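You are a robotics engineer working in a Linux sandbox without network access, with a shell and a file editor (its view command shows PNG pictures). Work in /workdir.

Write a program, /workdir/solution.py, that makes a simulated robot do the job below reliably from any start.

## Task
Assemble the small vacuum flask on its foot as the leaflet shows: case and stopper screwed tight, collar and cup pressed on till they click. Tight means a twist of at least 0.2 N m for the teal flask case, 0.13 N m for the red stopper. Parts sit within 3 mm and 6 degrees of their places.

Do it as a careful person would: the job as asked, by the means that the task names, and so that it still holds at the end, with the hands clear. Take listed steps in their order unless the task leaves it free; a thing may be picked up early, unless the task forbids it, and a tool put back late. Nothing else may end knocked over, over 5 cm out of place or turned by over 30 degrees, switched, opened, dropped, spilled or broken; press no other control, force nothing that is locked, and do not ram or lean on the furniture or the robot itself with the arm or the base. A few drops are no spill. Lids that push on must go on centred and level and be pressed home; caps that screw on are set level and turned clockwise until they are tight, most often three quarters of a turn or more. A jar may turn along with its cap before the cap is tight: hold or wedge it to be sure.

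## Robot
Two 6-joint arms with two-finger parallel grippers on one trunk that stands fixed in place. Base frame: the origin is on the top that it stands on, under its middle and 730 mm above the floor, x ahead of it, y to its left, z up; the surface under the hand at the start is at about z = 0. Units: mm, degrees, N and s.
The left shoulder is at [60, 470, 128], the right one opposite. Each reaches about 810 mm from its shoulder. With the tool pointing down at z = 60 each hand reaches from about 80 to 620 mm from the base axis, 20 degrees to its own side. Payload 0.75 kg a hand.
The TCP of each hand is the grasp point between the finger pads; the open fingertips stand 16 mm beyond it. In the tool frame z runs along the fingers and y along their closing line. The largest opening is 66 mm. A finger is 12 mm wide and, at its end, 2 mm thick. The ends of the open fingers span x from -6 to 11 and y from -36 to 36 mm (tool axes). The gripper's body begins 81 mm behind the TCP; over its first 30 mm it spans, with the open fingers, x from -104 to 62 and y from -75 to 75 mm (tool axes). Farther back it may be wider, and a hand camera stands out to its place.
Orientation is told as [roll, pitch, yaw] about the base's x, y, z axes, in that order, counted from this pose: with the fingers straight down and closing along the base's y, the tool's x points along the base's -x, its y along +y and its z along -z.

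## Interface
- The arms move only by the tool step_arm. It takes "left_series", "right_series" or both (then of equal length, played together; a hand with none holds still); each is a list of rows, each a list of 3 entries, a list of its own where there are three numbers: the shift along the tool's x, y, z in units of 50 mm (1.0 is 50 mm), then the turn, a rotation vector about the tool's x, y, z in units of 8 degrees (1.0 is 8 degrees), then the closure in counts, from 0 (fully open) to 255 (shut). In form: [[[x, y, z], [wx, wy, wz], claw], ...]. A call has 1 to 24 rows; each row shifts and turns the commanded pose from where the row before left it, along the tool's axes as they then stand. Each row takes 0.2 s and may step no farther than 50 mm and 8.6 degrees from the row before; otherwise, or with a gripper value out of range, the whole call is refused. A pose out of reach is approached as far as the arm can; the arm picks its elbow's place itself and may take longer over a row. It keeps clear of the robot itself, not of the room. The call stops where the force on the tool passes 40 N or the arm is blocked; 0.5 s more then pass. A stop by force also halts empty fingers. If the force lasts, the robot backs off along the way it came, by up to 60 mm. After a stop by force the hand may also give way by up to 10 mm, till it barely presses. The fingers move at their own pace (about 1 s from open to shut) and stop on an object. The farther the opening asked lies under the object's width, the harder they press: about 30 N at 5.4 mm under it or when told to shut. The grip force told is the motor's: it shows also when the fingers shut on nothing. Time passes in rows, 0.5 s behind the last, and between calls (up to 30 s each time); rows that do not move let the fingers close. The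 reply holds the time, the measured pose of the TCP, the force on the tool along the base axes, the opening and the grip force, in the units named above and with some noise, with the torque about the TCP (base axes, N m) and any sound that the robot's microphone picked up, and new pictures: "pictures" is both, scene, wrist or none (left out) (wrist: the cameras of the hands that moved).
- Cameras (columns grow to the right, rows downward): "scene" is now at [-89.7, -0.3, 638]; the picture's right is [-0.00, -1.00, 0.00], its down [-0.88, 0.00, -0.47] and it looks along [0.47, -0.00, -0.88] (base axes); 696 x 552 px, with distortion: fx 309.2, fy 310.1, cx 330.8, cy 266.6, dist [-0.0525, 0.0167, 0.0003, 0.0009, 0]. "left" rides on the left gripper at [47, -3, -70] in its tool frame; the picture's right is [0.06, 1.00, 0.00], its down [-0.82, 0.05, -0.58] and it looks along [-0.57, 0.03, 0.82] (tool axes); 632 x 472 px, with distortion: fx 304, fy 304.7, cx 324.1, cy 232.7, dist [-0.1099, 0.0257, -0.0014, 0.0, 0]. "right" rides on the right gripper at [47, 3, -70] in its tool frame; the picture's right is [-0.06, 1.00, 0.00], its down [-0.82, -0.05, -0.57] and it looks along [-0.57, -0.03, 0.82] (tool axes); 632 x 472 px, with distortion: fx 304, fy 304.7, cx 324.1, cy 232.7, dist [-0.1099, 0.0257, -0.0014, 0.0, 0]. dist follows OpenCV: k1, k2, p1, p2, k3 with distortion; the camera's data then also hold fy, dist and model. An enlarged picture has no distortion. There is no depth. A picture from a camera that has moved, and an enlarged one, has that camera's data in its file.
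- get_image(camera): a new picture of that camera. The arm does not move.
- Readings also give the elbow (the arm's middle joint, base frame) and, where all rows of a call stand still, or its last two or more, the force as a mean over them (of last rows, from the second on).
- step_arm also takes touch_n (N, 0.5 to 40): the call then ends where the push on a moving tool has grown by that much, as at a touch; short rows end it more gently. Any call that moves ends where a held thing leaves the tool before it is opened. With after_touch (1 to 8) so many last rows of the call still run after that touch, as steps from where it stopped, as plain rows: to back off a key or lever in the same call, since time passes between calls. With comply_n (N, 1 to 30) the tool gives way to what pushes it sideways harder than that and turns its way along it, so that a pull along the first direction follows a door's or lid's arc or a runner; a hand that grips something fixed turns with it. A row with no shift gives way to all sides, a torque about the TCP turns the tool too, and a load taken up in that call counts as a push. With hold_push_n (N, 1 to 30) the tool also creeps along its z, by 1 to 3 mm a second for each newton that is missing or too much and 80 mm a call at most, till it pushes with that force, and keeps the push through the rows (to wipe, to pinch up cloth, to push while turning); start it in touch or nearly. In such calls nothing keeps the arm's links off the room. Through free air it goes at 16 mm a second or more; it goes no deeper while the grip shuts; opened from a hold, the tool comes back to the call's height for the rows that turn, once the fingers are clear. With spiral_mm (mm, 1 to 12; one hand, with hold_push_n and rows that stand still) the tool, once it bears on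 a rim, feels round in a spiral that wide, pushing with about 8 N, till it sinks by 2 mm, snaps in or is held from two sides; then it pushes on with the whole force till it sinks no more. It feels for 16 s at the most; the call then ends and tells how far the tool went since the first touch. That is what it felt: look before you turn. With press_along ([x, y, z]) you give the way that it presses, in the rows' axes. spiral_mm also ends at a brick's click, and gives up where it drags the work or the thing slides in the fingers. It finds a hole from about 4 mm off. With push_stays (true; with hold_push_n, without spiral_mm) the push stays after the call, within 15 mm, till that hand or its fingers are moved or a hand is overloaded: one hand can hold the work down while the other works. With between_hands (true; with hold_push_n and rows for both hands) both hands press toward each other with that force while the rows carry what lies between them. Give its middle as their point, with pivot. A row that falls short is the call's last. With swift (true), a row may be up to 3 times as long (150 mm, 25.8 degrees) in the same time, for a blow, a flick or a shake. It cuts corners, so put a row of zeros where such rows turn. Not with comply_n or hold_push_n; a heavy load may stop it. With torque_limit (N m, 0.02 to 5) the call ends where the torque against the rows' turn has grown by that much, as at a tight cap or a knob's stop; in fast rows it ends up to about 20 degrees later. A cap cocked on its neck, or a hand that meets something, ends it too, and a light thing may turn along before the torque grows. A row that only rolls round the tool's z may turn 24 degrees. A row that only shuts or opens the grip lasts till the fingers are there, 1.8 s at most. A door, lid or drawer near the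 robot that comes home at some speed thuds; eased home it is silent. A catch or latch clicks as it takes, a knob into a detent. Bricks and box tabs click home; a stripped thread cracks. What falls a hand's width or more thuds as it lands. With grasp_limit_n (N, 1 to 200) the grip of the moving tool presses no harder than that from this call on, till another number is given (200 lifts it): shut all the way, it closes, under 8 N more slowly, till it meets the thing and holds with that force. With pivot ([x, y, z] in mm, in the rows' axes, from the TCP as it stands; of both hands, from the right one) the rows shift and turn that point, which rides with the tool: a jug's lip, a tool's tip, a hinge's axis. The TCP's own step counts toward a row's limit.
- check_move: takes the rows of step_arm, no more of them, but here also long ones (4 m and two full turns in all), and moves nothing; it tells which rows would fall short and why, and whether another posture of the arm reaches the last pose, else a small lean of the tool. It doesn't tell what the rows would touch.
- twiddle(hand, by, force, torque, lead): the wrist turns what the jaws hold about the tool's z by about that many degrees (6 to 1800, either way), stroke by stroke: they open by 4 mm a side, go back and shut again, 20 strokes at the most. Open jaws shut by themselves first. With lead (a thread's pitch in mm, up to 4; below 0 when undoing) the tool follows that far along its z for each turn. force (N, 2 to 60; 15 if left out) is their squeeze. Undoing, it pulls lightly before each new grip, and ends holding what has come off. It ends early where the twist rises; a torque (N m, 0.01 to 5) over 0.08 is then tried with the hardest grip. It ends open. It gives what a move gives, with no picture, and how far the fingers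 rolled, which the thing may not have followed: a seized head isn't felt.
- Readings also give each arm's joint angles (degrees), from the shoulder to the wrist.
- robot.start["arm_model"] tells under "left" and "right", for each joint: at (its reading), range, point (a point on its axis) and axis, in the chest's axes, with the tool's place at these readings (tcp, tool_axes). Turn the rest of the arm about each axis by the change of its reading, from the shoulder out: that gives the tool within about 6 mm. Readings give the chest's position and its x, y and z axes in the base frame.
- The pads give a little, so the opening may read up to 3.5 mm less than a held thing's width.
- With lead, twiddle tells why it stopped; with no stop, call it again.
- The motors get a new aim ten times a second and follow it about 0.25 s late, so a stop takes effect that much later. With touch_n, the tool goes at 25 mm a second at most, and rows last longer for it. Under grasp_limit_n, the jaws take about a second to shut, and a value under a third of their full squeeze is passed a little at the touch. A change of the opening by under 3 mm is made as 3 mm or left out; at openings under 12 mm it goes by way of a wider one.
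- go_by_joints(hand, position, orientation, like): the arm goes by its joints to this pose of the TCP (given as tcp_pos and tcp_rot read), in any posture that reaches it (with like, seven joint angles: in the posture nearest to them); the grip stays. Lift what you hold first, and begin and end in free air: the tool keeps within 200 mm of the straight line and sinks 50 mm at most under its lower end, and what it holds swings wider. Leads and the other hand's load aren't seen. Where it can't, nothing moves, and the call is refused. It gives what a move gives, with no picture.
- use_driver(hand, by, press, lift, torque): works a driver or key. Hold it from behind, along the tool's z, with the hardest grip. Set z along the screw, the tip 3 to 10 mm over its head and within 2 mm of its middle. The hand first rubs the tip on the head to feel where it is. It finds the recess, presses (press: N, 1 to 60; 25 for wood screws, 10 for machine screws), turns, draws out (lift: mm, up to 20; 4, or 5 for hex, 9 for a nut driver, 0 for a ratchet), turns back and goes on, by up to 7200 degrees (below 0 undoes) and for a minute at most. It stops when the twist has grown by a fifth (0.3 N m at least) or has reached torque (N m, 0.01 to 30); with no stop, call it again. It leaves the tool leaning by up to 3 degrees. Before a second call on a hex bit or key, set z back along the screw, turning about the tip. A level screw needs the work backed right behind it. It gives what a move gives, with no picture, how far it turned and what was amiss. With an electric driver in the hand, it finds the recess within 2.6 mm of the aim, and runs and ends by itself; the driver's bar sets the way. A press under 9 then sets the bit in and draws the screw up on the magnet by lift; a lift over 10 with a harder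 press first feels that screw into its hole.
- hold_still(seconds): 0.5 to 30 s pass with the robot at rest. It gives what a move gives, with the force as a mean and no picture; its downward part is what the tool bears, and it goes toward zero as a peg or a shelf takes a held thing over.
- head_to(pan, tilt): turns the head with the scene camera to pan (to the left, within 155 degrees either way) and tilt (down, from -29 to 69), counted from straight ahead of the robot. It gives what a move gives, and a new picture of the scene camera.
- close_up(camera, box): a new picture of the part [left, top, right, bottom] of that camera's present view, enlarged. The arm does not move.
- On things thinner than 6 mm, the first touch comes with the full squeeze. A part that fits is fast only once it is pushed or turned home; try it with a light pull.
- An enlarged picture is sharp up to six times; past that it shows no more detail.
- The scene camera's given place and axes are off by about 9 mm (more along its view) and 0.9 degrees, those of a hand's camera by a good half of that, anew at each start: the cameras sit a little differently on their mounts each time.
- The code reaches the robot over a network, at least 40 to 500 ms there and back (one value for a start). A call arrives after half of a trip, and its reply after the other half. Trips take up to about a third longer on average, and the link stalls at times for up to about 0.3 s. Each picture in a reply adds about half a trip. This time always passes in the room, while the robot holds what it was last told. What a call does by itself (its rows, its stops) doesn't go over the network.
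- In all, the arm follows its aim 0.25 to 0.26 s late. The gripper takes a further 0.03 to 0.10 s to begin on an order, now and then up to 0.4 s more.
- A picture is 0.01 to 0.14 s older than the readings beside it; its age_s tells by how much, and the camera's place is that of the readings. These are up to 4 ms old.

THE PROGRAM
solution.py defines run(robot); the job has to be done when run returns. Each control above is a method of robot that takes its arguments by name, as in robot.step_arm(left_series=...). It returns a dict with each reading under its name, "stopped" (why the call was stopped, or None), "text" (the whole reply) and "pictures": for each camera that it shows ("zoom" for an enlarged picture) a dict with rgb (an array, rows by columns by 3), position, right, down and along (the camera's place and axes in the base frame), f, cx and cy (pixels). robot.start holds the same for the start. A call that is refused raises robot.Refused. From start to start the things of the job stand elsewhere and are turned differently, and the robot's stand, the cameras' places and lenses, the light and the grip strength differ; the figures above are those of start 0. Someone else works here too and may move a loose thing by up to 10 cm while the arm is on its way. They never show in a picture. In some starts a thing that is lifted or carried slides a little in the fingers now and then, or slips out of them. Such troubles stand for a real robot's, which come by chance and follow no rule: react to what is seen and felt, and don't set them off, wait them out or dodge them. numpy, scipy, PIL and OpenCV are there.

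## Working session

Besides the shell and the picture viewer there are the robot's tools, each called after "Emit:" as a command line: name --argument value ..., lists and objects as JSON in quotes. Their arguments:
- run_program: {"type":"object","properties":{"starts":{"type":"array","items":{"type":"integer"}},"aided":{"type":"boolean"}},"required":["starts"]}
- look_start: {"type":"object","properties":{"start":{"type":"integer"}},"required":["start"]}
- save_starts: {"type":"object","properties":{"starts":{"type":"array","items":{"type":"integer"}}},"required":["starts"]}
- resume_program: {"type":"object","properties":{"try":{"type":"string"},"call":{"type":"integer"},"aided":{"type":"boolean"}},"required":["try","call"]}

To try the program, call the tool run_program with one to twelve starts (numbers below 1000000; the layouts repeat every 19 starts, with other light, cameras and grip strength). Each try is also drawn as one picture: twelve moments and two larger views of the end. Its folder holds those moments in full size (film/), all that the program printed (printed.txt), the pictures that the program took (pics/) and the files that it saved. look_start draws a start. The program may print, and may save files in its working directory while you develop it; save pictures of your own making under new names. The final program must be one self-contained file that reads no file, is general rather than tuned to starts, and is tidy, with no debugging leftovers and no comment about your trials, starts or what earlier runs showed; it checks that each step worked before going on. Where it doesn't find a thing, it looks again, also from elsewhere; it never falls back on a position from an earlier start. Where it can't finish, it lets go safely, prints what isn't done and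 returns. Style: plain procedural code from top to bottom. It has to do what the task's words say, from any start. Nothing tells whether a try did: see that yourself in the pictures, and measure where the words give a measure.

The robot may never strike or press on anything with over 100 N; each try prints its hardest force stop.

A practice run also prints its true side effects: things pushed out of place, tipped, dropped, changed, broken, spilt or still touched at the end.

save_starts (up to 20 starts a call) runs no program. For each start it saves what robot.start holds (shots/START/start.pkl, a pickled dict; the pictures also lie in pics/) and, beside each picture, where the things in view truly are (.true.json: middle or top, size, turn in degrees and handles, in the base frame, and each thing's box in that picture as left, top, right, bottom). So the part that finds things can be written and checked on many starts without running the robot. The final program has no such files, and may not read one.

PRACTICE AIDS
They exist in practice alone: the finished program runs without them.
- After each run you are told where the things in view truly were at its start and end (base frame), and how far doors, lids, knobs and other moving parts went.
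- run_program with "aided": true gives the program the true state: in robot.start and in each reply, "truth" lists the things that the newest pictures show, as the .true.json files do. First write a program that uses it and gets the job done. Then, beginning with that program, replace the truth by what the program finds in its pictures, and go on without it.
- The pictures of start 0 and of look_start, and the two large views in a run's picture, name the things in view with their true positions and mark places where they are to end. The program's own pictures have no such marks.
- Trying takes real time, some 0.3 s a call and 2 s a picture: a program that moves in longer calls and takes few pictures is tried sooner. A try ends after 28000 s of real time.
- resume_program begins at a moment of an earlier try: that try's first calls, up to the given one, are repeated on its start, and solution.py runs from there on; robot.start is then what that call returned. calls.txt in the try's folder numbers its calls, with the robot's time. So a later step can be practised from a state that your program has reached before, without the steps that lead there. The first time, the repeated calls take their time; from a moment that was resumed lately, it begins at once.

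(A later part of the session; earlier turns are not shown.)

```bash
cd /workdir && ls && wc -l src/*.py devtools.py && cat build.sh && cat src/10_geometry.py src/20_estimate.py
```

```text
__pycache__
build.sh
core.py
dev
devtools.py
fing.py
lib0.py
meas.py
mont.py
pics
plate.py
runs
shots
solution.py
src
start0
sysid.py
sysid2.py
  170 src/10_geometry.py
  131 src/20_estimate.py
  263 src/30_outline.py
  170 src/40_find.py
  106 src/50_motion.py
  228 src/60_plan.py
   31 devtools.py
 1099 total
#!/bin/sh
# usage: build.sh [extra files...]
cd /workdir; cat src/[0-9]*.py > core.py; cat core.py "$@" > solution.py; python3 -m py_compile solution.py
"""Assemble the small vacuum flask on its foot.

Everything is measured by matching the outlines of known shapes to the edges in the
pictures. One Kalman filter holds the poses of the parts, the places of the cameras and
the errors of both arms, so every picture also refines the calibration.

Units are mm and degrees. A pose is a 4 x 4 matrix in the base frame. A part's own frame
has its origin in the middle of its lower end and z along its axis, as it sits in the flask.
"""
import warnings
from copy import deepcopy
from functools import lru_cache
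from itertools import product
from types import SimpleNamespace

import cv2
import numpy as np
from numpy.linalg import inv, norm
from scipy.spatial.transform import Rotation

HANDS = ("left", "right")
PARTS = ("cushion", "liner", "ring", "seal", "case", "collar", "stopper", "cup")

# Sections (radius, height) of the round things, counter-clockwise.
PROFILE = {
    "foot": [(0, 5), (33.5, 5), (33.5, 17.2), (24.95, 17.2), (24.95, 26.6), (21.85, 26.6),
             (20.6, 25.3), (20.6, 16.5), (0, 16.5)],
    "stand": [(0, 0), (31, 0), (31, 42), (24.5, 42), (24.5, 15), (0, 15)],
    "cushion": [(6.9, 0), (18.5, 0), (20, 1.5), (20, 18), (19, 19), (11, 19), (6.9, 15)],
    "liner": [(0, 0), (2.5, 0), (4.5, 4), (4.5, 14), (15.5, 14), (21, 16.5), (23.5, 22),
              (23.5, 121), (21, 126), (14.7, 129), (14.7, 151), (11.5, 151), (11.5, 130),
              (0, 130)],
    "ring": [(21, 0), (25.5, 0), (25.5, 9), (23, 13), (15.55, 13), (15.55, 5.1)],
    "seal": [(15.7, 0), (19, 0), (19, 10), (18, 11), (11.5, 11), (11.5, 8.3), (15.7, 8.3)],
    "case": [(27, 0), (29.5, 0), (29.5, 147), (26, 147), (26, 157), (22.45, 157),
             (22.45, 176), (17, 176), (17, 157), (27, 144)],
    "collar": [(12.9, 0), (16.05, 0), (16.05, 11), (23, 11), (24.5, 21), (14.9, 21),
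               (12.9, 19)],
    "stopper": [(0, 0), (12, 0), (12, 13), (18.5, 13), (18.5, 28), (17.5, 29), (0, 29)],
    "cup": [(27, 0), (29.5, 0), (29.5, 40.7), (24, 58), (0, 58), (0, 55), (22, 55),
            (27, 40.7)],
}
RADIUS = {name: max(r for r, z in section) for name, section in PROFILE.items()}
HEIGHT = {name: max(z for r, z in section) for name, section in PROFILE.items()}

# The plate under the foot and its four clamps, as (low corner, high corner).
PLATE = np.array([[(-50, -55, 0), (50, 55, 5)],
                  [(33.2, -12, 5), (44, 12, 14.2)], [(-44, -12, 5), (-33.2, 12, 14.2)],
                  [(-12, 33.2, 5), (12, 44, 14.2)], [(-12, -44, 5), (12, -33.2, 14.2)]])


# ---------------------------------------------------------------- poses

def frame(place=(0, 0, 0), turn=(0, 0, 0)):
    """The pose with this position and rotation vector."""
    pose = np.eye(4)
    pose[:3, :3] = cv2.Rodrigues(np.radians(np.array(turn, float)))[0]
    pose[:3, 3] = place
    return pose


def nudged(pose, step):
    """The pose after a shift and a turn along its own axes."""
    return pose @ frame(step[:3], step[3:])


def gap(start, end):
    """The shift and turn, along the first pose's axes, that lead to the second."""
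    step = inv(start) @ end
    return np.r_[step[:3, 3], Rotation.from_matrix(step[:3, :3]).as_rotvec(degrees=True)]


def apply(pose, points):
    return np.asarray(points, float) @ pose[:3, :3].T + pose[:3, 3]


def lifted(pose, height):
    return frame((0, 0, height)) @ pose


def angle(a, b):
    return np.degrees(np.arccos(np.clip(np.dot(a, b) / (norm(a) * norm(b)), -1, 1)))


# ---------------------------------------------------------------- the arms

SHOULDER = {"left": np.array([60.0, 470, 128]), "right": np.array([60.0, -470, 128])}
JOINT_SIGN = {"left": np.array([-1, 1, 1, -1, 1, -1]), "right": np.ones(6)}
JOINT_AXIS = np.eye(3)[[2, 1, 1, 0, 1, 0]]
JOINT_STEP = np.array([(0, 0, 0), (0, 0, 0), (59.55, 0, 300), (300, 0, 0), (0, 0, 0), (0, 0, 0)])
# The camera's post with its socket, and the arms' sockets, as (one end, other end, radius).
TRUNK = [((0, 0, 0), (0, 0, 10), 58), ((0, 0, 10), (0, 0, 55), 45),
         ((0, 0, 55), (-120, 0, 450), 24),
         ((60, 470, 0), (60, 470, 15), 115), ((60, -470, 0), (60, -470, 15), 115),
         ((60, 470, 15), (60, 470, 150), 75), ((60, -470, 15), (60, -470, 150), 75)]
FLANGE = frame((199.8, 0, 0), (0, 90, 0))
DOWN = frame(turn=(0, 180, 0))

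# A finger's cross-sections (z, least x, most x, thickness), and the gripper's body as boxes.
FINGER = np.array([(16.5, -1, 8.5, 2), (6, -5.5, 10.5, 8), (-12, -12, 13, 16), (-45, -20, 20, 26),
                   (-81, -25, 25, 32)])
PALM = np.array([[(-35, -75, -111), (35, 75, -81)], [(-104, -35, -140), (0, 35, -92)],
                 [(-40, -35, -200), (40, 35, -111)], [(35, -25, -105), (62, 25, -65)]])

# The joint ranges in use: they keep the elbows off the trunk and the room beside the table.
JOINT_LOW = np.array([-40, -28, 17, -150, 12, -171])
JOINT_HIGH = np.array([75.5, 66, 170, 150, 122, 171])


def link_poses(hand, joints):
    """The poses of the six joints and of the tool."""
    pose, poses = frame(SHOULDER[hand]), []
    turns = JOINT_SIGN[hand] * joints - [0, 0, 90, 0, 0, 0]
    for step, axis, turn in zip(JOINT_STEP, JOINT_AXIS, turns):
        pose = pose @ frame(step, axis * turn)
        poses.append(pose)
    return poses + [pose @ FLANGE]


def joints_for(hand, tool):
    """The joint angles that put the tool there; the arm stretches toward what is too far."""
    wrist = tool[:3, 3] - FLANGE[0, 3] * tool[:3, 2] - SHOULDER[hand]
    upper, fore, far = norm(JOINT_STEP[2]), JOINT_STEP[3, 0], norm(wrist)
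    at_shoulder, at_elbow = np.degrees(np.arccos(np.clip(
        [(upper ** 2 + far ** 2 - fore ** 2) / (2 * upper * far),
         (upper ** 2 + fore ** 2 - far ** 2) / (2 * upper * fore)], -1, 1)))
    crank = angle(JOINT_STEP[2], (0, 0, 1))
    waist = np.degrees(np.arctan2(wrist[1], wrist[0]))
    shoulder = angle(wrist, (0, 0, 1)) - at_shoulder - crank
    elbow = 180 - at_elbow + crank
    forearm = frame(turn=(0, 0, waist)) @ frame(turn=(0, shoulder + elbow - 90, 0))
    rest = forearm[:3, :3].T @ tool[:3, :3] @ FLANGE[:3, :3].T
    roll, bend, spin = np.degrees([np.arctan2(rest[1, 0], -rest[2, 0]),
                                   np.arccos(np.clip(rest[0, 0], -1, 1)),
                                   np.arctan2(rest[0, 1], rest[0, 2])])
    return JOINT_SIGN[hand] * np.array([waist, shoulder, elbow, roll, bend, spin])


def joint_loads(hand, joints):
    """The pull of gravity on each joint, in units of roughly the forearm's."""
    poses = link_poses(hand, joints)
    masses = ((2, 0.3, poses[2][:3, 3]), (3, 0.7, poses[3][:3, 3]),
              (6, 0.5, apply(poses[6], (-20, 0, 0))))
    loads = np.zeros(6)
    for j in range(6):
        axis = poses[j][:3, :3] @ JOINT_AXIS[j] * JOINT_SIGN[hand][j]
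        arm = sum(mass * (place - poses[j][:3, 3]) for link, mass, place in masses if link > j)
        loads[j] = (axis[1] * arm[0] - axis[0] * arm[1]) / 300
    return loads


def joint_errors(hand, joints, errors):
    """How far the true joint angles lie from those read: offsets, flex and a local rest."""
    return errors[:6] + errors[6:12] * joint_loads(hand, joints) + errors[12:]


def hand_boxes(opening):
    """The gripper as boxes in the tool frame: eight for the fingers, then its body."""
    fingers = []
    for (far, *_), (near, x0, x1, thick) in zip(FINGER, FINGER[1:]):
        fingers += [[(x0, opening / 2, near), (x1, opening / 2 + thick, far)],
                    [(x0, -opening / 2 - thick, near), (x1, -opening / 2, far)]]
    return np.r_[fingers, PALM]


def leaning(tilt, heading=0):
    """A tool pointing down, then tilted toward the heading; above 0 its camera goes under."""
    return frame(turn=(0, 0, heading)) @ frame(turn=(0, -tilt, 0)) @ DOWN


# ---------------------------------------------------------------- the estimate

ARM_ERRORS = np.r_[np.zeros(6), 0, 0.45, -0.6, 2.5, 2, 0, np.zeros(6)]
ARM_DOUBT = np.r_[2, 2, 2, 4, 2, 2, 0, 0.3, 0.5, 1.2, 1, 0, 0.04, 0.04, 0.05, 0.12, 0.1, 0.1]


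def new_job(robot):
    """All that is known: readings, poses with their parents, and their joint covariance."""
    job = SimpleNamespace(robot=robot, slot={}, pose={}, parent={}, tool={}, joints={},
                          opening={}, aim={}, claw={hand: 0 for hand in HANDS},
                          errors={hand: ARM_ERRORS.copy() for hand in HANDS},
                          leaflet=None, done=[])
    size = 0
    for name in HANDS + ("left camera", "right camera", "scene camera", *PROFILE):
        count = len(ARM_ERRORS) if name in HANDS else 6
        job.slot[name] = np.arange(size, size + count)
        size += count
    job.cover = np.zeros((size, size))
    take_readings(job, robot.start)
    for hand in HANDS:
        job.cover[job.slot[hand], job.slot[hand]] = ARM_DOUBT ** 2
        mount = inv(job.tool[hand]) @ camera_pose(robot.start["pictures"][hand])
        put(job, hand + " camera", hand, mount, [4.5, 4.5, 4.5, 0.6, 0.6, 0.6])
        job.aim[hand] = None
    return job


def imagined(job):
    """A copy of what is known, to try something out on."""
    return SimpleNamespace(**{key: value if key in ("robot", "reply") else deepcopy(value)
                              for key, value in vars(job).items()})


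def camera_pose(picture):
    pose = frame(picture["position"])
    axes = np.column_stack([picture["right"], picture["down"], picture["along"]])
    pose[:3, :3] = Rotation.from_matrix(axes).as_matrix()
    return pose


def take_readings(job, reply):
    """Note where the arms are; their local errors are forgotten as far as they have moved."""
    for hand in HANDS:
        tool = frame(reply[hand + "_tcp_pos"])
        turn = Rotation.from_euler("xyz", reply[hand + "_tcp_rot"], degrees=True)
        tool[:3, :3] = turn.as_matrix() @ DOWN[:3, :3]
        joints = joints_for(hand, tool)
        keep = np.exp(-(norm(joints - job.joints.get(hand, joints)) / 50) ** 1.5)
        local = job.slot[hand][12:]
        job.errors[hand][12:] *= keep
        job.cover[local] *= keep
        job.cover[:, local] *= keep
        job.cover[local, local] += (1 - keep ** 2) * ARM_DOUBT[12:] ** 2
        job.tool[hand], job.joints[hand] = tool, joints
        job.opening[hand] = reply[hand + "_opening"]
    job.reply = reply


def put(job, name, parent, pose, doubt, about=None):
    """Believe that a thing is at this pose on its parent, give or take the doubt."""
    job.pose[name], job.parent[name] = pose, parent
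    job.cover[job.slot[name]] = job.cover[:, job.slot[name]] = 0
    loosen(job, name, doubt, about)


def loosen(job, name, doubt, about=None):
    """Allow for shifts and turns of this size along the thing's axes, or those of `about`."""
    between = np.eye(4) if about is None else inv(job.pose[name]) @ about
    turn, root = between[:3, :3], np.zeros((6, 6))
    root[:3, :3] = root[3:, 3:] = turn
    root[:3, 3:] = np.radians(np.cross(between[:3, 3], turn.T).T)
    job.cover[np.ix_(job.slot[name], job.slot[name])] += root * np.square(doubt) @ root.T


def middle(name, pose):
    return apply(pose, (0, 0, HEIGHT[name] / 2))


def put_on_table(job, name, pose, shift, turn):
    put(job, name, None, pose, [shift, shift, 0.1, 0.1, 0.1, turn], frame(middle(name, pose)))


def tool_at(job, hand, joints, change=0):
    """The true pose of the tool when the joints read so."""
    return link_poses(hand, joints + joint_errors(hand, joints, job.errors[hand] + change))[6]


def reading_for(job, hand, tool):
    """What the joints have to read for the tool to be truly there."""
    joints = joints_for(hand, tool)
    return joints - joint_errors(hand, joints, job.errors[hand])


def where(job, name, change=None):
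    """A thing's pose in the base frame, optionally after a change of the estimate."""
    if name is None:
        return np.eye(4)
    own = np.zeros(len(job.slot[name])) if change is None else change[job.slot[name]]
    if name in HANDS:
        return tool_at(job, name, job.joints[name], own)
    return where(job, job.parent[name], change) @ nudged(job.pose[name], own)


def relation(job, viewer, name):
    """A thing's pose as seen from another, and how that depends on the estimate."""
    pose = inv(where(job, viewer)) @ where(job, name)
    slope = np.zeros((6, len(job.cover)))
    for link in (viewer, name):
        while link is not None:
            for i in job.slot[link]:
                if job.cover[i, i] > 0:
                    change = np.zeros(len(job.cover))
                    change[i] = 0.01
                    moved = inv(where(job, viewer, change)) @ where(job, name, change)
                    slope[:, i] = gap(pose, moved) / 0.01
            link = job.parent.get(link)
    return pose, slope


def absorb(job, fit):
    """Correct the whole estimate by what the match of one outline has shown."""
    gain = job.cover @ fit.slope.T @ inv(fit.before)
    change = gain @ fit.step
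    job.cover -= gain @ (fit.before - fit.after) @ gain.T
    job.cover = (job.cover + job.cover.T) / 2
    for hand in HANDS:
        job.errors[hand] += change[job.slot[hand]]
    for name in job.pose:
        job.pose[name] = nudged(job.pose[name], change[job.slot[name]])
```

```bash
cd /workdir && cat src/30_outline.py src/40_find.py
```

```text
# ---------------------------------------------------------------- outlines

# The edges of an open finger that its camera sees, with y counted from the pad.
FINGER_EDGES = np.array([[(8.5, 0, 16), (-1, -0.1, 15.8)], [(-1, -0.1, 15.8), (-11.7, 2.9, -12.6)],
                         [(8.3, 1.9, 17.2), (10.2, 7.85, 5.8)]])


def behind_round(section, points, eye):
    """Which points a solid of revolution hides from the eye, all in the solid's frame."""
    a = np.array(section, float)
    b = np.roll(a, -1, 0)
    px, py, pz = points.T[:, :, None]
    dx, dy, dz = (eye - points).T[:, :, None]
    flat = a[:, 1] == b[:, 1]
    with np.errstate(all="ignore"):
        t = (a[flat, 1] - pz) / dz
        r = np.hypot(px + t * dx, py + t * dy)
        hidden = ((t > 0) & (t < 1) & ((r - a[flat, 0]) * (r - b[flat, 0]) < 0)).any(1)
        a, b = a[~flat], b[~flat]
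        taper = (b[:, 0] - a[:, 0]) / (b[:, 1] - a[:, 1])
        r = a[:, 0] + taper * (pz - a[:, 1])
        square, linear = dx * dx + dy * dy - (taper * dz) ** 2, px * dx + py * dy - r * taper * dz
        root = np.sqrt(linear ** 2 - square * (px * px + py * py - r * r))
        for t in ((-linear - root) / square, (-linear + root) / square):
            z = pz + t * dz
            hidden |= ((t > 0) & (t < 1) & ((z - a[:, 1]) * (z - b[:, 1]) < 0)).any(1)
    return hidden


def behind_boxes(boxes, points, eye):
    """Which points these boxes hide from the eye."""
    t = (boxes - points[:, None, None]) / (eye - points + 1e-9)[:, None, None]
    enter, leave = t.min(2).max(2), t.max(2).min(2)
    return ((enter < leave) & (leave > 0) & (enter < 1)).any(1)


def round_edges(section, eye, spacing):
    """Points and tangents of the rims and silhouettes of a solid of revolution."""
    a = np.array(section, float)
    run = np.roll(a, -1, 0) - a
    normal = run[:, ::-1] * [1, -1] / norm(run, axis=1)[:, None]
    far, facing = np.hypot(eye[0], eye[1]), np.arctan2(eye[1], eye[0])
    rows = []
    for i, (r, z) in enumerate(a):
        if r > 0:
            turn = np.linspace(0, 2 * np.pi, int(2 * np.pi * r / spacing) + 4, endpoint=False)
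            below, above = [n[0] * (far * np.cos(turn - facing) - r) + n[1] * (eye[2] - z) > 0
                            for n in (normal[i - 1], normal[i])]
            sharp = normal[i - 1] @ normal[i] < 0.75
            out = normal[i - 1] + normal[i]
            rows += [(t, r, 0, z, 0, 1, 0, out[0], 0, out[1])
                     for t in turn[(below != above) | (below & sharp)]]
        if normal[i, 0] > 0.05:
            reach = r - normal[i, 1] * (eye[2] - z) / normal[i, 0]
            if abs(reach) < far:
                count = max(1, int(norm(run[i]) / spacing))
                rows += [(facing + side * np.arccos(reach / far), r + u * run[i, 0], 0,
                          z + u * run[i, 1], run[i, 0], 0, run[i, 1], normal[i, 0], 0, normal[i, 1])
                         for side in (-1, 1) for u in (np.arange(count) + 0.5) / count]
    rows = np.array(rows)
    turn = Rotation.from_rotvec(rows[:, :1] * [0, 0, 1])
    points, tangents, outward = (turn.apply(rows[:, k:k + 3]) for k in (1, 4, 7))
    seen = ~behind_round(section, points + 0.15 * outward, eye)
    return points[seen], tangents[seen] / norm(tangents[seen], axis=1)[:, None]


def straight_edges(lines, spacing):
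    points, tangents = [], []
    for start, end in lines:
        count = int(norm(end - start) / spacing)
        points += [start + (end - start) * (k + 1) / (count + 1) for k in range(count)]
        tangents += [(end - start) / norm(end - start)] * count
    return np.array(points), np.array(tangents)


def foot_edges(eye):
    """The upper edges of the plate, its clamps and the foot's eight flats, and the boss."""
    corners = np.pi / 8 + np.pi / 4 * np.arange(8)
    loops = [np.c_[35.72 * np.cos(corners), 35.72 * np.sin(corners), np.full(8, 17.3)]]
    loops += [np.array([(x0, y0, z), (x1, y0, z), (x1, y1, z), (x0, y1, z)])
              for (x0, y0, _), (x1, y1, z) in PLATE]
    points, tangents = straight_edges(
        [line for loop in loops for line in zip(loop, np.roll(loop, -1, 0))], 3)
    above = points + [0, 0, 0.2]
    seen = ~behind_boxes(PLATE, above, eye) & ~behind_round(PROFILE["foot"], above, eye)
    rims, along = round_edges(PROFILE["foot"], eye, 3)
    boss = rims[:, 2] > 26
    return np.r_[points[seen], rims[boss]], np.r_[tangents[seen], along[boss]]


def visible_edges(job, viewer, name, poses=None):
    """The edges of a thing, in its frame, that nothing known hides from a camera."""
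    poses = poses or {other: where(job, other) for other in (*HANDS, *job.pose)}
    eye = (inv(poses[name]) @ poses[viewer])[:3, 3]
    if name in HANDS:
        finger = FINGER_EDGES + [0, job.opening[name] / 2, 0]
        return straight_edges(np.r_[finger, finger * [1, -1, 1]], 0.7)
    if name == "foot":
        points, tangents = foot_edges(eye)
    else:
        points, tangents = round_edges(PROFILE[name], eye, 1.5 if HEIGHT[name] < 100 else 2.5)
    seen = np.ones(len(points), bool)
    for other in poses:
        into = inv(poses[other])
        there, origin = apply(into @ poses[name], points), (into @ poses[viewer])[:3, 3]
        if other in HANDS:
            boxes = hand_boxes(job.opening[other])
            seen &= ~behind_boxes(boxes[:8] if viewer.startswith(other) else boxes, there, origin)
        elif other in PROFILE and other != name:
            seen &= ~behind_round(PROFILE[other], there + 0.3 * (origin - there) / norm(eye), origin)
    return points[seen], tangents[seen]


# ---------------------------------------------------------------- matching outlines to pictures

# The share of an outline that has to meet edges; the liner's mirror shows fewer of its own.
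LEAST_SHARE = {"liner": 0.45}


def prepared(picture, viewer):
    """A picture with what the matching needs: even noise, and edge directions."""
    smooth = cv2.GaussianBlur(16 * np.sqrt(picture["rgb"].astype(np.float32) + 8), (0, 0), 1)
    across, down = (cv2.Sobel(smooth, cv2.CV_32F, *order) / 8 for order in ((1, 0), (0, 1)))
    doubled = np.dstack([(across ** 2 - down ** 2).sum(2), (2 * across * down).sum(2)])
    power = norm(doubled, axis=2)
    grain = max(0.5, np.sqrt(np.median(power)))
    ridges = cv2.GaussianBlur(doubled / (power + 12 * grain ** 2)[..., None], (0, 0), 1.5)
    return dict(picture, viewer=viewer, smooth=smooth, ridges=ridges, grain=grain)


def project(picture, points):
    """The pixels of points that are given in the camera's frame."""
    depth = np.maximum(points[..., 2], 1e-3)
    x, y = points[..., 0] / depth, points[..., 1] / depth
    k1, k2, p1, p2 = picture.get("dist", np.zeros(4))[:4]
    r2 = np.minimum(x * x + y * y, 3)
    swell = 1 + k1 * r2 + k2 * r2 * r2
    x, y = (x * swell + 2 * p1 * x * y + p2 * (r2 + 2 * x * x),
            y * swell + 2 * p2 * x * y + p1 * (r2 + 2 * y * y))
    return np.stack([picture["cx"] + picture["f"] * x,
                     picture["cy"] + picture.get("fy", picture["f"]) * y], -1)


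def in_picture(picture, pose, points, margin=5):
    local = apply(pose, points)
    pixels = project(picture, local)
    inside = (pixels > margin) & (pixels < np.array(picture["rgb"].shape[1::-1]) - margin)
    return inside.all(-1) & (local[..., 2] > 0.5 * norm(local, axis=-1))


def drawn(picture, pose, points, tangents):
    """Pixels and normals of an outline, and how the pixels follow a step of its pose."""
    pixels = project(picture, apply(pose, points))
    by_shift = np.stack([project(picture, apply(pose, points + 0.01 * axis)) - pixels
                         for axis in np.eye(3)], -1) / 0.01
    along = (by_shift @ tangents[..., None])[..., 0]
    normals = along[:, ::-1] * [1, -1] / (norm(along, axis=1)[:, None] + 1e-9)
    by_turn = np.radians(np.cross(points[:, None], by_shift))
    return pixels, normals, np.concatenate([by_shift, by_turn], -1)


def nearest_edges(picture, pixels, normals, reach):
    """How far along each normal the likeliest edge lies, and whether there is one."""
    steps = np.arange(-reach - 2, reach + 3)
    section = 0
    for beside in (-2, 0, 2):
        at = (pixels + beside * normals[:, ::-1] * [1, -1])[:, None]
        at = (at + steps[:, None] * normals[:, None]).astype(np.float32)
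        section = section + cv2.remap(picture["smooth"], at, None, cv2.INTER_LINEAR,
                                      borderMode=cv2.BORDER_REPLICATE) / 3
    rise = norm(section[:, 2:] - section[:, :-2], axis=2) / 2 / picture["grain"]
    inner, steps = rise[:, 1:-1], steps[2:-2]
    peak = (inner >= rise[:, :-2]) & (inner > rise[:, 2:]) & (inner > 1.8)
    worth = peak * np.minimum(inner, 6) * np.exp(-(steps / reach) ** 2)
    best, row = worth.argmax(1), np.arange(len(pixels))
    left, top, right = rise[row, best], rise[row, best + 1], rise[row, best + 2]
    fine = np.clip(0.5 * (left - right) / (left - 2 * top + right - 1e-9), -0.5, 0.5)
    return steps[best] + fine, worth[row, best] > 0


def rough_step(picture, pose, points, tangents, cover):
    """Search the whole range of likely poses for the one whose outline meets most edges."""
    pixels, normals, slope = drawn(picture, pose, points, tangents)
    size, axes = np.linalg.eigh(cover)
    root = axes * np.sqrt(size)
    slide = slope.mean(0) @ root
    warp = (normals[:, None] @ (slope @ root - slide))[:, 0]
    _, spread, ways = np.linalg.svd(warp / np.sqrt(len(points)), full_matrices=False)
    grids = [np.arange(-n, n + 1) * 2.5 / s for s in spread[:2] for n in [min(7, int(s * 1.2 + 0.5))]]
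    drift = slide @ slide.T + np.eye(2)
    reach = int(min(110, 3.5 * np.sqrt(drift.diagonal().max())))
    shifts = np.mgrid[-reach:reach + 1, -reach:reach + 1][::-1].transpose(1, 2, 0)
    unlikely = (shifts @ inv(drift) * shifts).sum(-1)
    first, second = np.pad(picture["ridges"].transpose(2, 0, 1), [(0, 0)] + [(reach, reach)] * 2)
    every = slice(None, None, max(1, len(points) // 120))
    best = -np.inf, pixels
    for amounts in product(*grids):
        trial = nudged(pose, root @ (amounts @ ways[:2]))
        moved, normals, _ = drawn(picture, trial, points, tangents)
        moved += pixels.mean(0) - moved.mean(0)
        corners = np.clip(moved[every].round(), 0, np.array(picture["rgb"].shape[1::-1]) - 1)
        score = np.zeros(unlikely.shape, np.float32)
        for (u, v), (a, b) in zip(corners.astype(int), normals[every].tolist()):
            window = slice(v, v + 2 * reach + 1), slice(u, u + 2 * reach + 1)
            score += (a * a - b * b) * first[window] + 2 * a * b * second[window]
        score = score / len(corners) - 0.004 * (unlikely + np.dot(amounts, amounts))
        if score.max() > best[0]:
            best = score.max(), moved + shifts.reshape(-1, 2)[score.argmax()]
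    step = np.zeros(6)
    for _ in range(3):
        pixels, _, slope = drawn(picture, nudged(pose, step), points, tangents)
        slope = slope.reshape(-1, 6)
        wanted = slope.T @ ((best[1] - pixels).ravel() + slope @ step)
        step = np.linalg.solve(slope.T @ slope + 4 * len(points) * inv(cover) / 10, wanted)
    return step


def match(job, picture, name):
    """Fit a thing's outline to a picture. Gives the share of it that met edges, among others."""
    viewer = picture["viewer"]
    pose, slope = relation(job, viewer, name)
    sight = inv(pose)[:3, 3]
    shape_doubt = np.diag([0.1, 0.1, 0.1, 0.05, 0.05, 0.05]) ** 2
    shape_doubt[:3, :3] += np.outer(sight, sight) * (0.1 / RADIUS.get(name, 20)) ** 2
    before = slope @ job.cover @ slope.T + shape_doubt
    fit = SimpleNamespace(slope=slope, before=before, after=before, step=np.zeros(6),
                          share=0.0, count=0, surprise=0.0, pose=where(job, name))
    poses = {other: where(job, other) for other in (*HANDS, *job.pose)}
    for reach in (None, 4, 3, 3, 2, 2):
        if reach in (None, 4):
            poses[name] = poses[viewer] @ nudged(pose, fit.step)
            points, tangents = visible_edges(job, viewer, name, poses)
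            inside = in_picture(picture, nudged(pose, fit.step), points)
            points, tangents = points[inside], tangents[inside]
            if len(points) < 20:
                return fit
        if reach is None:
            fit.step = rough_step(picture, pose, points, tangents, before)
            continue
        pixels, normals, by_step = drawn(picture, nudged(pose, fit.step), points, tangents)
        rows = (normals[:, None] @ by_step)[:, 0]
        offset, found = nearest_edges(picture, pixels, normals, reach)
        offset += rows @ fit.step
        for _ in range(4):
            miss = offset - rows @ fit.step
            weight = found / (1 + (miss / (0.25 * reach)) ** 2) * 100 / len(points)
            fit.after = inv(rows.T @ (rows * weight[:, None]) + inv(before))
            fit.step = fit.after @ rows.T @ (weight * offset)
    fit.share, fit.count = np.mean(found & (abs(miss) < 1)), len(points)
    fit.surprise = np.sqrt(fit.step @ inv(before) @ fit.step)
    fit.pose = poses[viewer] @ nudged(pose, fit.step)
    return fit


def measure(job, picture, name, share=0.5):
    """Match a thing and, where the match is good and believable, take it into the estimate."""
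    fit = match(job, picture, name)
    good = fit.share >= share and fit.surprise < 6
    if good:
        absorb(job, fit)
    return good


# ---------------------------------------------------------------- finding things on the table

# Colours as ranges of log(red / green), log(blue / green) and log(green), less the table's.
COLOUR = {
    "case": [(-2, -0.25), (-1, 1), (-1, 2)],
    "foot": [(-2, -0.25), (-1, 1), (-1, 2)],
    "stand": [(-0.25, -0.05), (-0.2, 0.16), (-1.5, 1)],
    "cup": [(-0.27, -0.04), (-0.3, 0.35), (-0.7, 2)],
    "liner": [(-2, -0.06), (-1, 1), (-2, 2)],
    "collar": [(-0.27, -0.04), (-0.3, 0.3), (-0.3, 2)],
    "seal": [(-0.27, -0.05), (0.07, 0.4), (-0.2, 2)],
    "cushion": [(-0.3, -0.06), (0.05, 0.4), (-3, -0.05)],
    "ring": [(0.15, 3), (-3, -0.15), (-2, 2)],
    "stopper": [(0.2, 3), (-0.15, 1), (-2, 2)],
}
WORK_AREA = np.array([(-70, -560), (560, 560)])

# The leaflet's sloping face, from the middle of its lower edge.
LEAFLET = np.array([(0, -210, 0), (0, 210, 0), (96, 210, 265), (96, -210, 265)])


def table_grid(spacing):
    (x0, y0), (x1, y1) = WORK_AREA
    return np.mgrid[x0:x1:spacing, y0:y1:spacing, 0:1].reshape(3, -1).T.astype(float)


def sample(job, picture, values, points):
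    """A map's values where these points of the room lie in the picture, 0.4 outside it."""
    local = apply(inv(where(job, picture["viewer"])), points)
    pixels = project(picture, local).reshape(-1, 2).round().astype(int)
    kept = np.clip(pixels, 0, np.array(values.shape[1::-1]) - 1)
    found = values[kept[:, 1], kept[:, 0]].astype(np.float32)
    found[(kept != pixels).any(1)] = 0.4
    return found.reshape(points.shape[:-1] + values.shape[2:])


def tints(job, picture):
    """Each pixel's colour relative to the table's."""
    red, green, blue = np.log(cv2.GaussianBlur(picture["rgb"], (0, 0), 1) + np.float32(6)).T
    tint = np.array([red - green, blue - green, green]).T
    spots = table_grid(15)
    spots = spots[in_picture(picture, inv(where(job, picture["viewer"])), spots)]
    table = sample(job, picture, tint, spots)
    return tint - np.median(table[table[:, 0] >= np.median(table[:, 0])], axis=0)


def solid_points(name):
    """Points spread through a round thing's material."""
    section = np.array(PROFILE[name], np.float32)
    step = max(2, HEIGHT[name] / 16)
    inside = [(r, z) for r in np.arange(1, RADIUS[name] * (0.8 if name == "liner" else 1), 1.5)
              for z in np.arange(step / 2, HEIGHT[name], step)
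              if cv2.pointPolygonTest(section, (r, z), False) > 0]
    r, z = np.array(inside)[np.linspace(0, len(inside) - 1, 90).astype(int)].T
    turn = 2.4 * np.arange(len(r))
    return np.c_[r * np.cos(turn), r * np.sin(turn), z]


def hull_points(name):
    turn = np.linspace(0, 2 * np.pi, 16, endpoint=False)
    return np.array([(r * np.cos(t), r * np.sin(t), z) for r, z in PROFILE[name] for t in turn])


def blot(job, picture, mask, points):
    """Mark the convex area that these points of the room cover in the picture."""
    local = apply(inv(where(job, picture["viewer"])), points)
    local = local[local[:, 2] > 0.3 * norm(local, axis=1)]
    if len(local) > 2:
        cv2.fillConvexPoly(mask, cv2.convexHull(project(picture, local).astype(np.int32)), 1)


def find_leaflet(job, picture, tint):
    """The leaflet's lower edge is where the wood ends along a line of its length."""
    pale = tint[..., 0] < -0.08
    along = np.linspace(-205, 205, 21)
    inside = np.array([(x, y, 0) for x in (4, 12) for y in along])
    outside = np.array([(-5, y, 0) for y in along] + [(5, y, 0) for y in (-230, -220, 220, 230)])
    places = np.mgrid[330:640:3, -300:300:10, 0:1].reshape(3, -1).T
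    best = 0.4, None
    for turn in np.arange(-12, 13, 1.5):
        pose = frame(turn=(0, 0, turn))
        within, around = (sample(job, picture, pale, places[:, None] + apply(pose, points)).mean(1)
                          for points in (inside, outside))
        if (within - around).max() > best[0]:
            best = (within - around).max(), frame(places[(within - around).argmax()]) @ pose
    return best[1]


def resting_poses(name, fallen):
    """How a thing is laid out, or else each other way in which it can rest; centred on 0."""
    usual = 90 if name in ("liner", "case") else 0
    hull = cv2.convexHull(np.float32(PROFILE[name] + [(-r, z) for r, z in PROFILE[name]]))[:, 0]
    poses = []
    for start, end in zip(hull, np.roll(hull, -1, 0)):
        tilt = np.degrees(np.arctan2(end[1] - start[1], end[0] - start[0]))
        if tilt >= 0 and norm(end - start) > 12 and (abs(tilt - usual) > 1) == fallen:
            pose = frame(turn=(0, tilt, 0)) @ frame((0, 0, -HEIGHT[name] / 2))
            poses.append(lifted(pose, -apply(pose, (start[0], 0, start[1]))[2]))
    return [np.eye(4)] if name == "foot" else poses


def likely_poses(job, picture, coloured, name, rest):
    """The few poses in which a thing best fills a patch of its colour."""
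    inside = apply(rest, solid_points(name))
    hull = apply(rest, hull_points(name))
    ways = np.array([(np.cos(t), np.sin(t), 0) for t in np.arange(20) * np.pi / 10])
    high = hull[:, 2].max()
    outside = hull[(hull @ ways.T).argmax(0)] * [1, 1, 0] + ways * (high / 2 + 4) + [0, 0, high / 2]
    places = table_grid(4)
    near = inside[norm(inside[:, :2], axis=1).argsort()[:40:4]]
    places = places[sample(job, picture, coloured, places[:, None] + near).mean(1) > 0.45]
    scored = []
    for turn in [0] if abs(rest[2, 2]) > 0.99 else range(0, 360, 10):
        pose = frame(turn=(0, 0, turn))
        within, around = (sample(job, picture, coloured, places[:, None] + apply(pose, points)).mean(1)
                          for points in (inside, outside))
        score = within - 0.5 * around
        scored += [(score[i], frame(places[i]) @ pose @ rest) for i in score.argsort()[-60:]]
    chosen = []
    for score, pose in sorted(scored, key=lambda entry: -entry[0]):
        if score > 0.4 and len(chosen) < 5 and not any(
                norm(middle(name, pose) - middle(name, other)) < 20
                and angle(pose[:3, 2], other[:3, 2]) < 25 for _, other in chosen):
            chosen.append((score, pose))
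    return chosen


def find(job, picture, tint, taken, name, fallen):
    """Search a whole picture for a thing by colour and outline, and note where it is."""
    low, high = np.array(COLOUR[name]).T
    coloured = np.where(taken, np.float32(0.3), ((tint > low) & (tint < high)).all(-1))
    best = 0, None
    for rest in resting_poses(name, fallen):
        for score, pose in likely_poses(job, picture, coloured, name, rest):
            trial = imagined(job)
            put_on_table(trial, name, pose, 6, 1 if name == "foot" else 5)
            fit = match(trial, picture, name)
            if fit.share > LEAST_SHARE.get(name, 0.55) and fit.share + score > best[0]:
                absorb(trial, fit)
                best = fit.share + score, trial
    if best[1] is not None:
        vars(job).update(vars(best[1]))
    return best[1] is not None


def search(job, picture, names):
    """Find these things in a picture, the large ones first. Gives those that were not found."""
    tint = tints(job, picture)
    taken = np.zeros(tint.shape[:2], np.uint8)
    if job.leaflet is None:
        job.leaflet = find_leaflet(job, picture, tint)
    if job.leaflet is not None:
        blot(job, picture, taken, apply(job.leaflet, LEAFLET))
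    for start, end, radius in TRUNK:
        blot(job, picture, taken, np.array([
            np.add(point, (radius * np.cos(t), radius * np.sin(t), 0))
            for point in (start, end) for t in range(19)]))
    missing = []
    for name in sorted(COLOUR, key=lambda name: name in names):
        if name in names and not (find(job, picture, tint, taken, name, False)
                                  or name in PARTS and find(job, picture, tint, taken, name, True)):
            missing.append(name)
        elif name in job.pose:
            shape = hull_points(name)
            if name == "foot":
                shape = np.r_[shape, list(product(*PLATE[0].T))]
            blot(job, picture, taken, apply(where(job, name), shape))
    return missing
```

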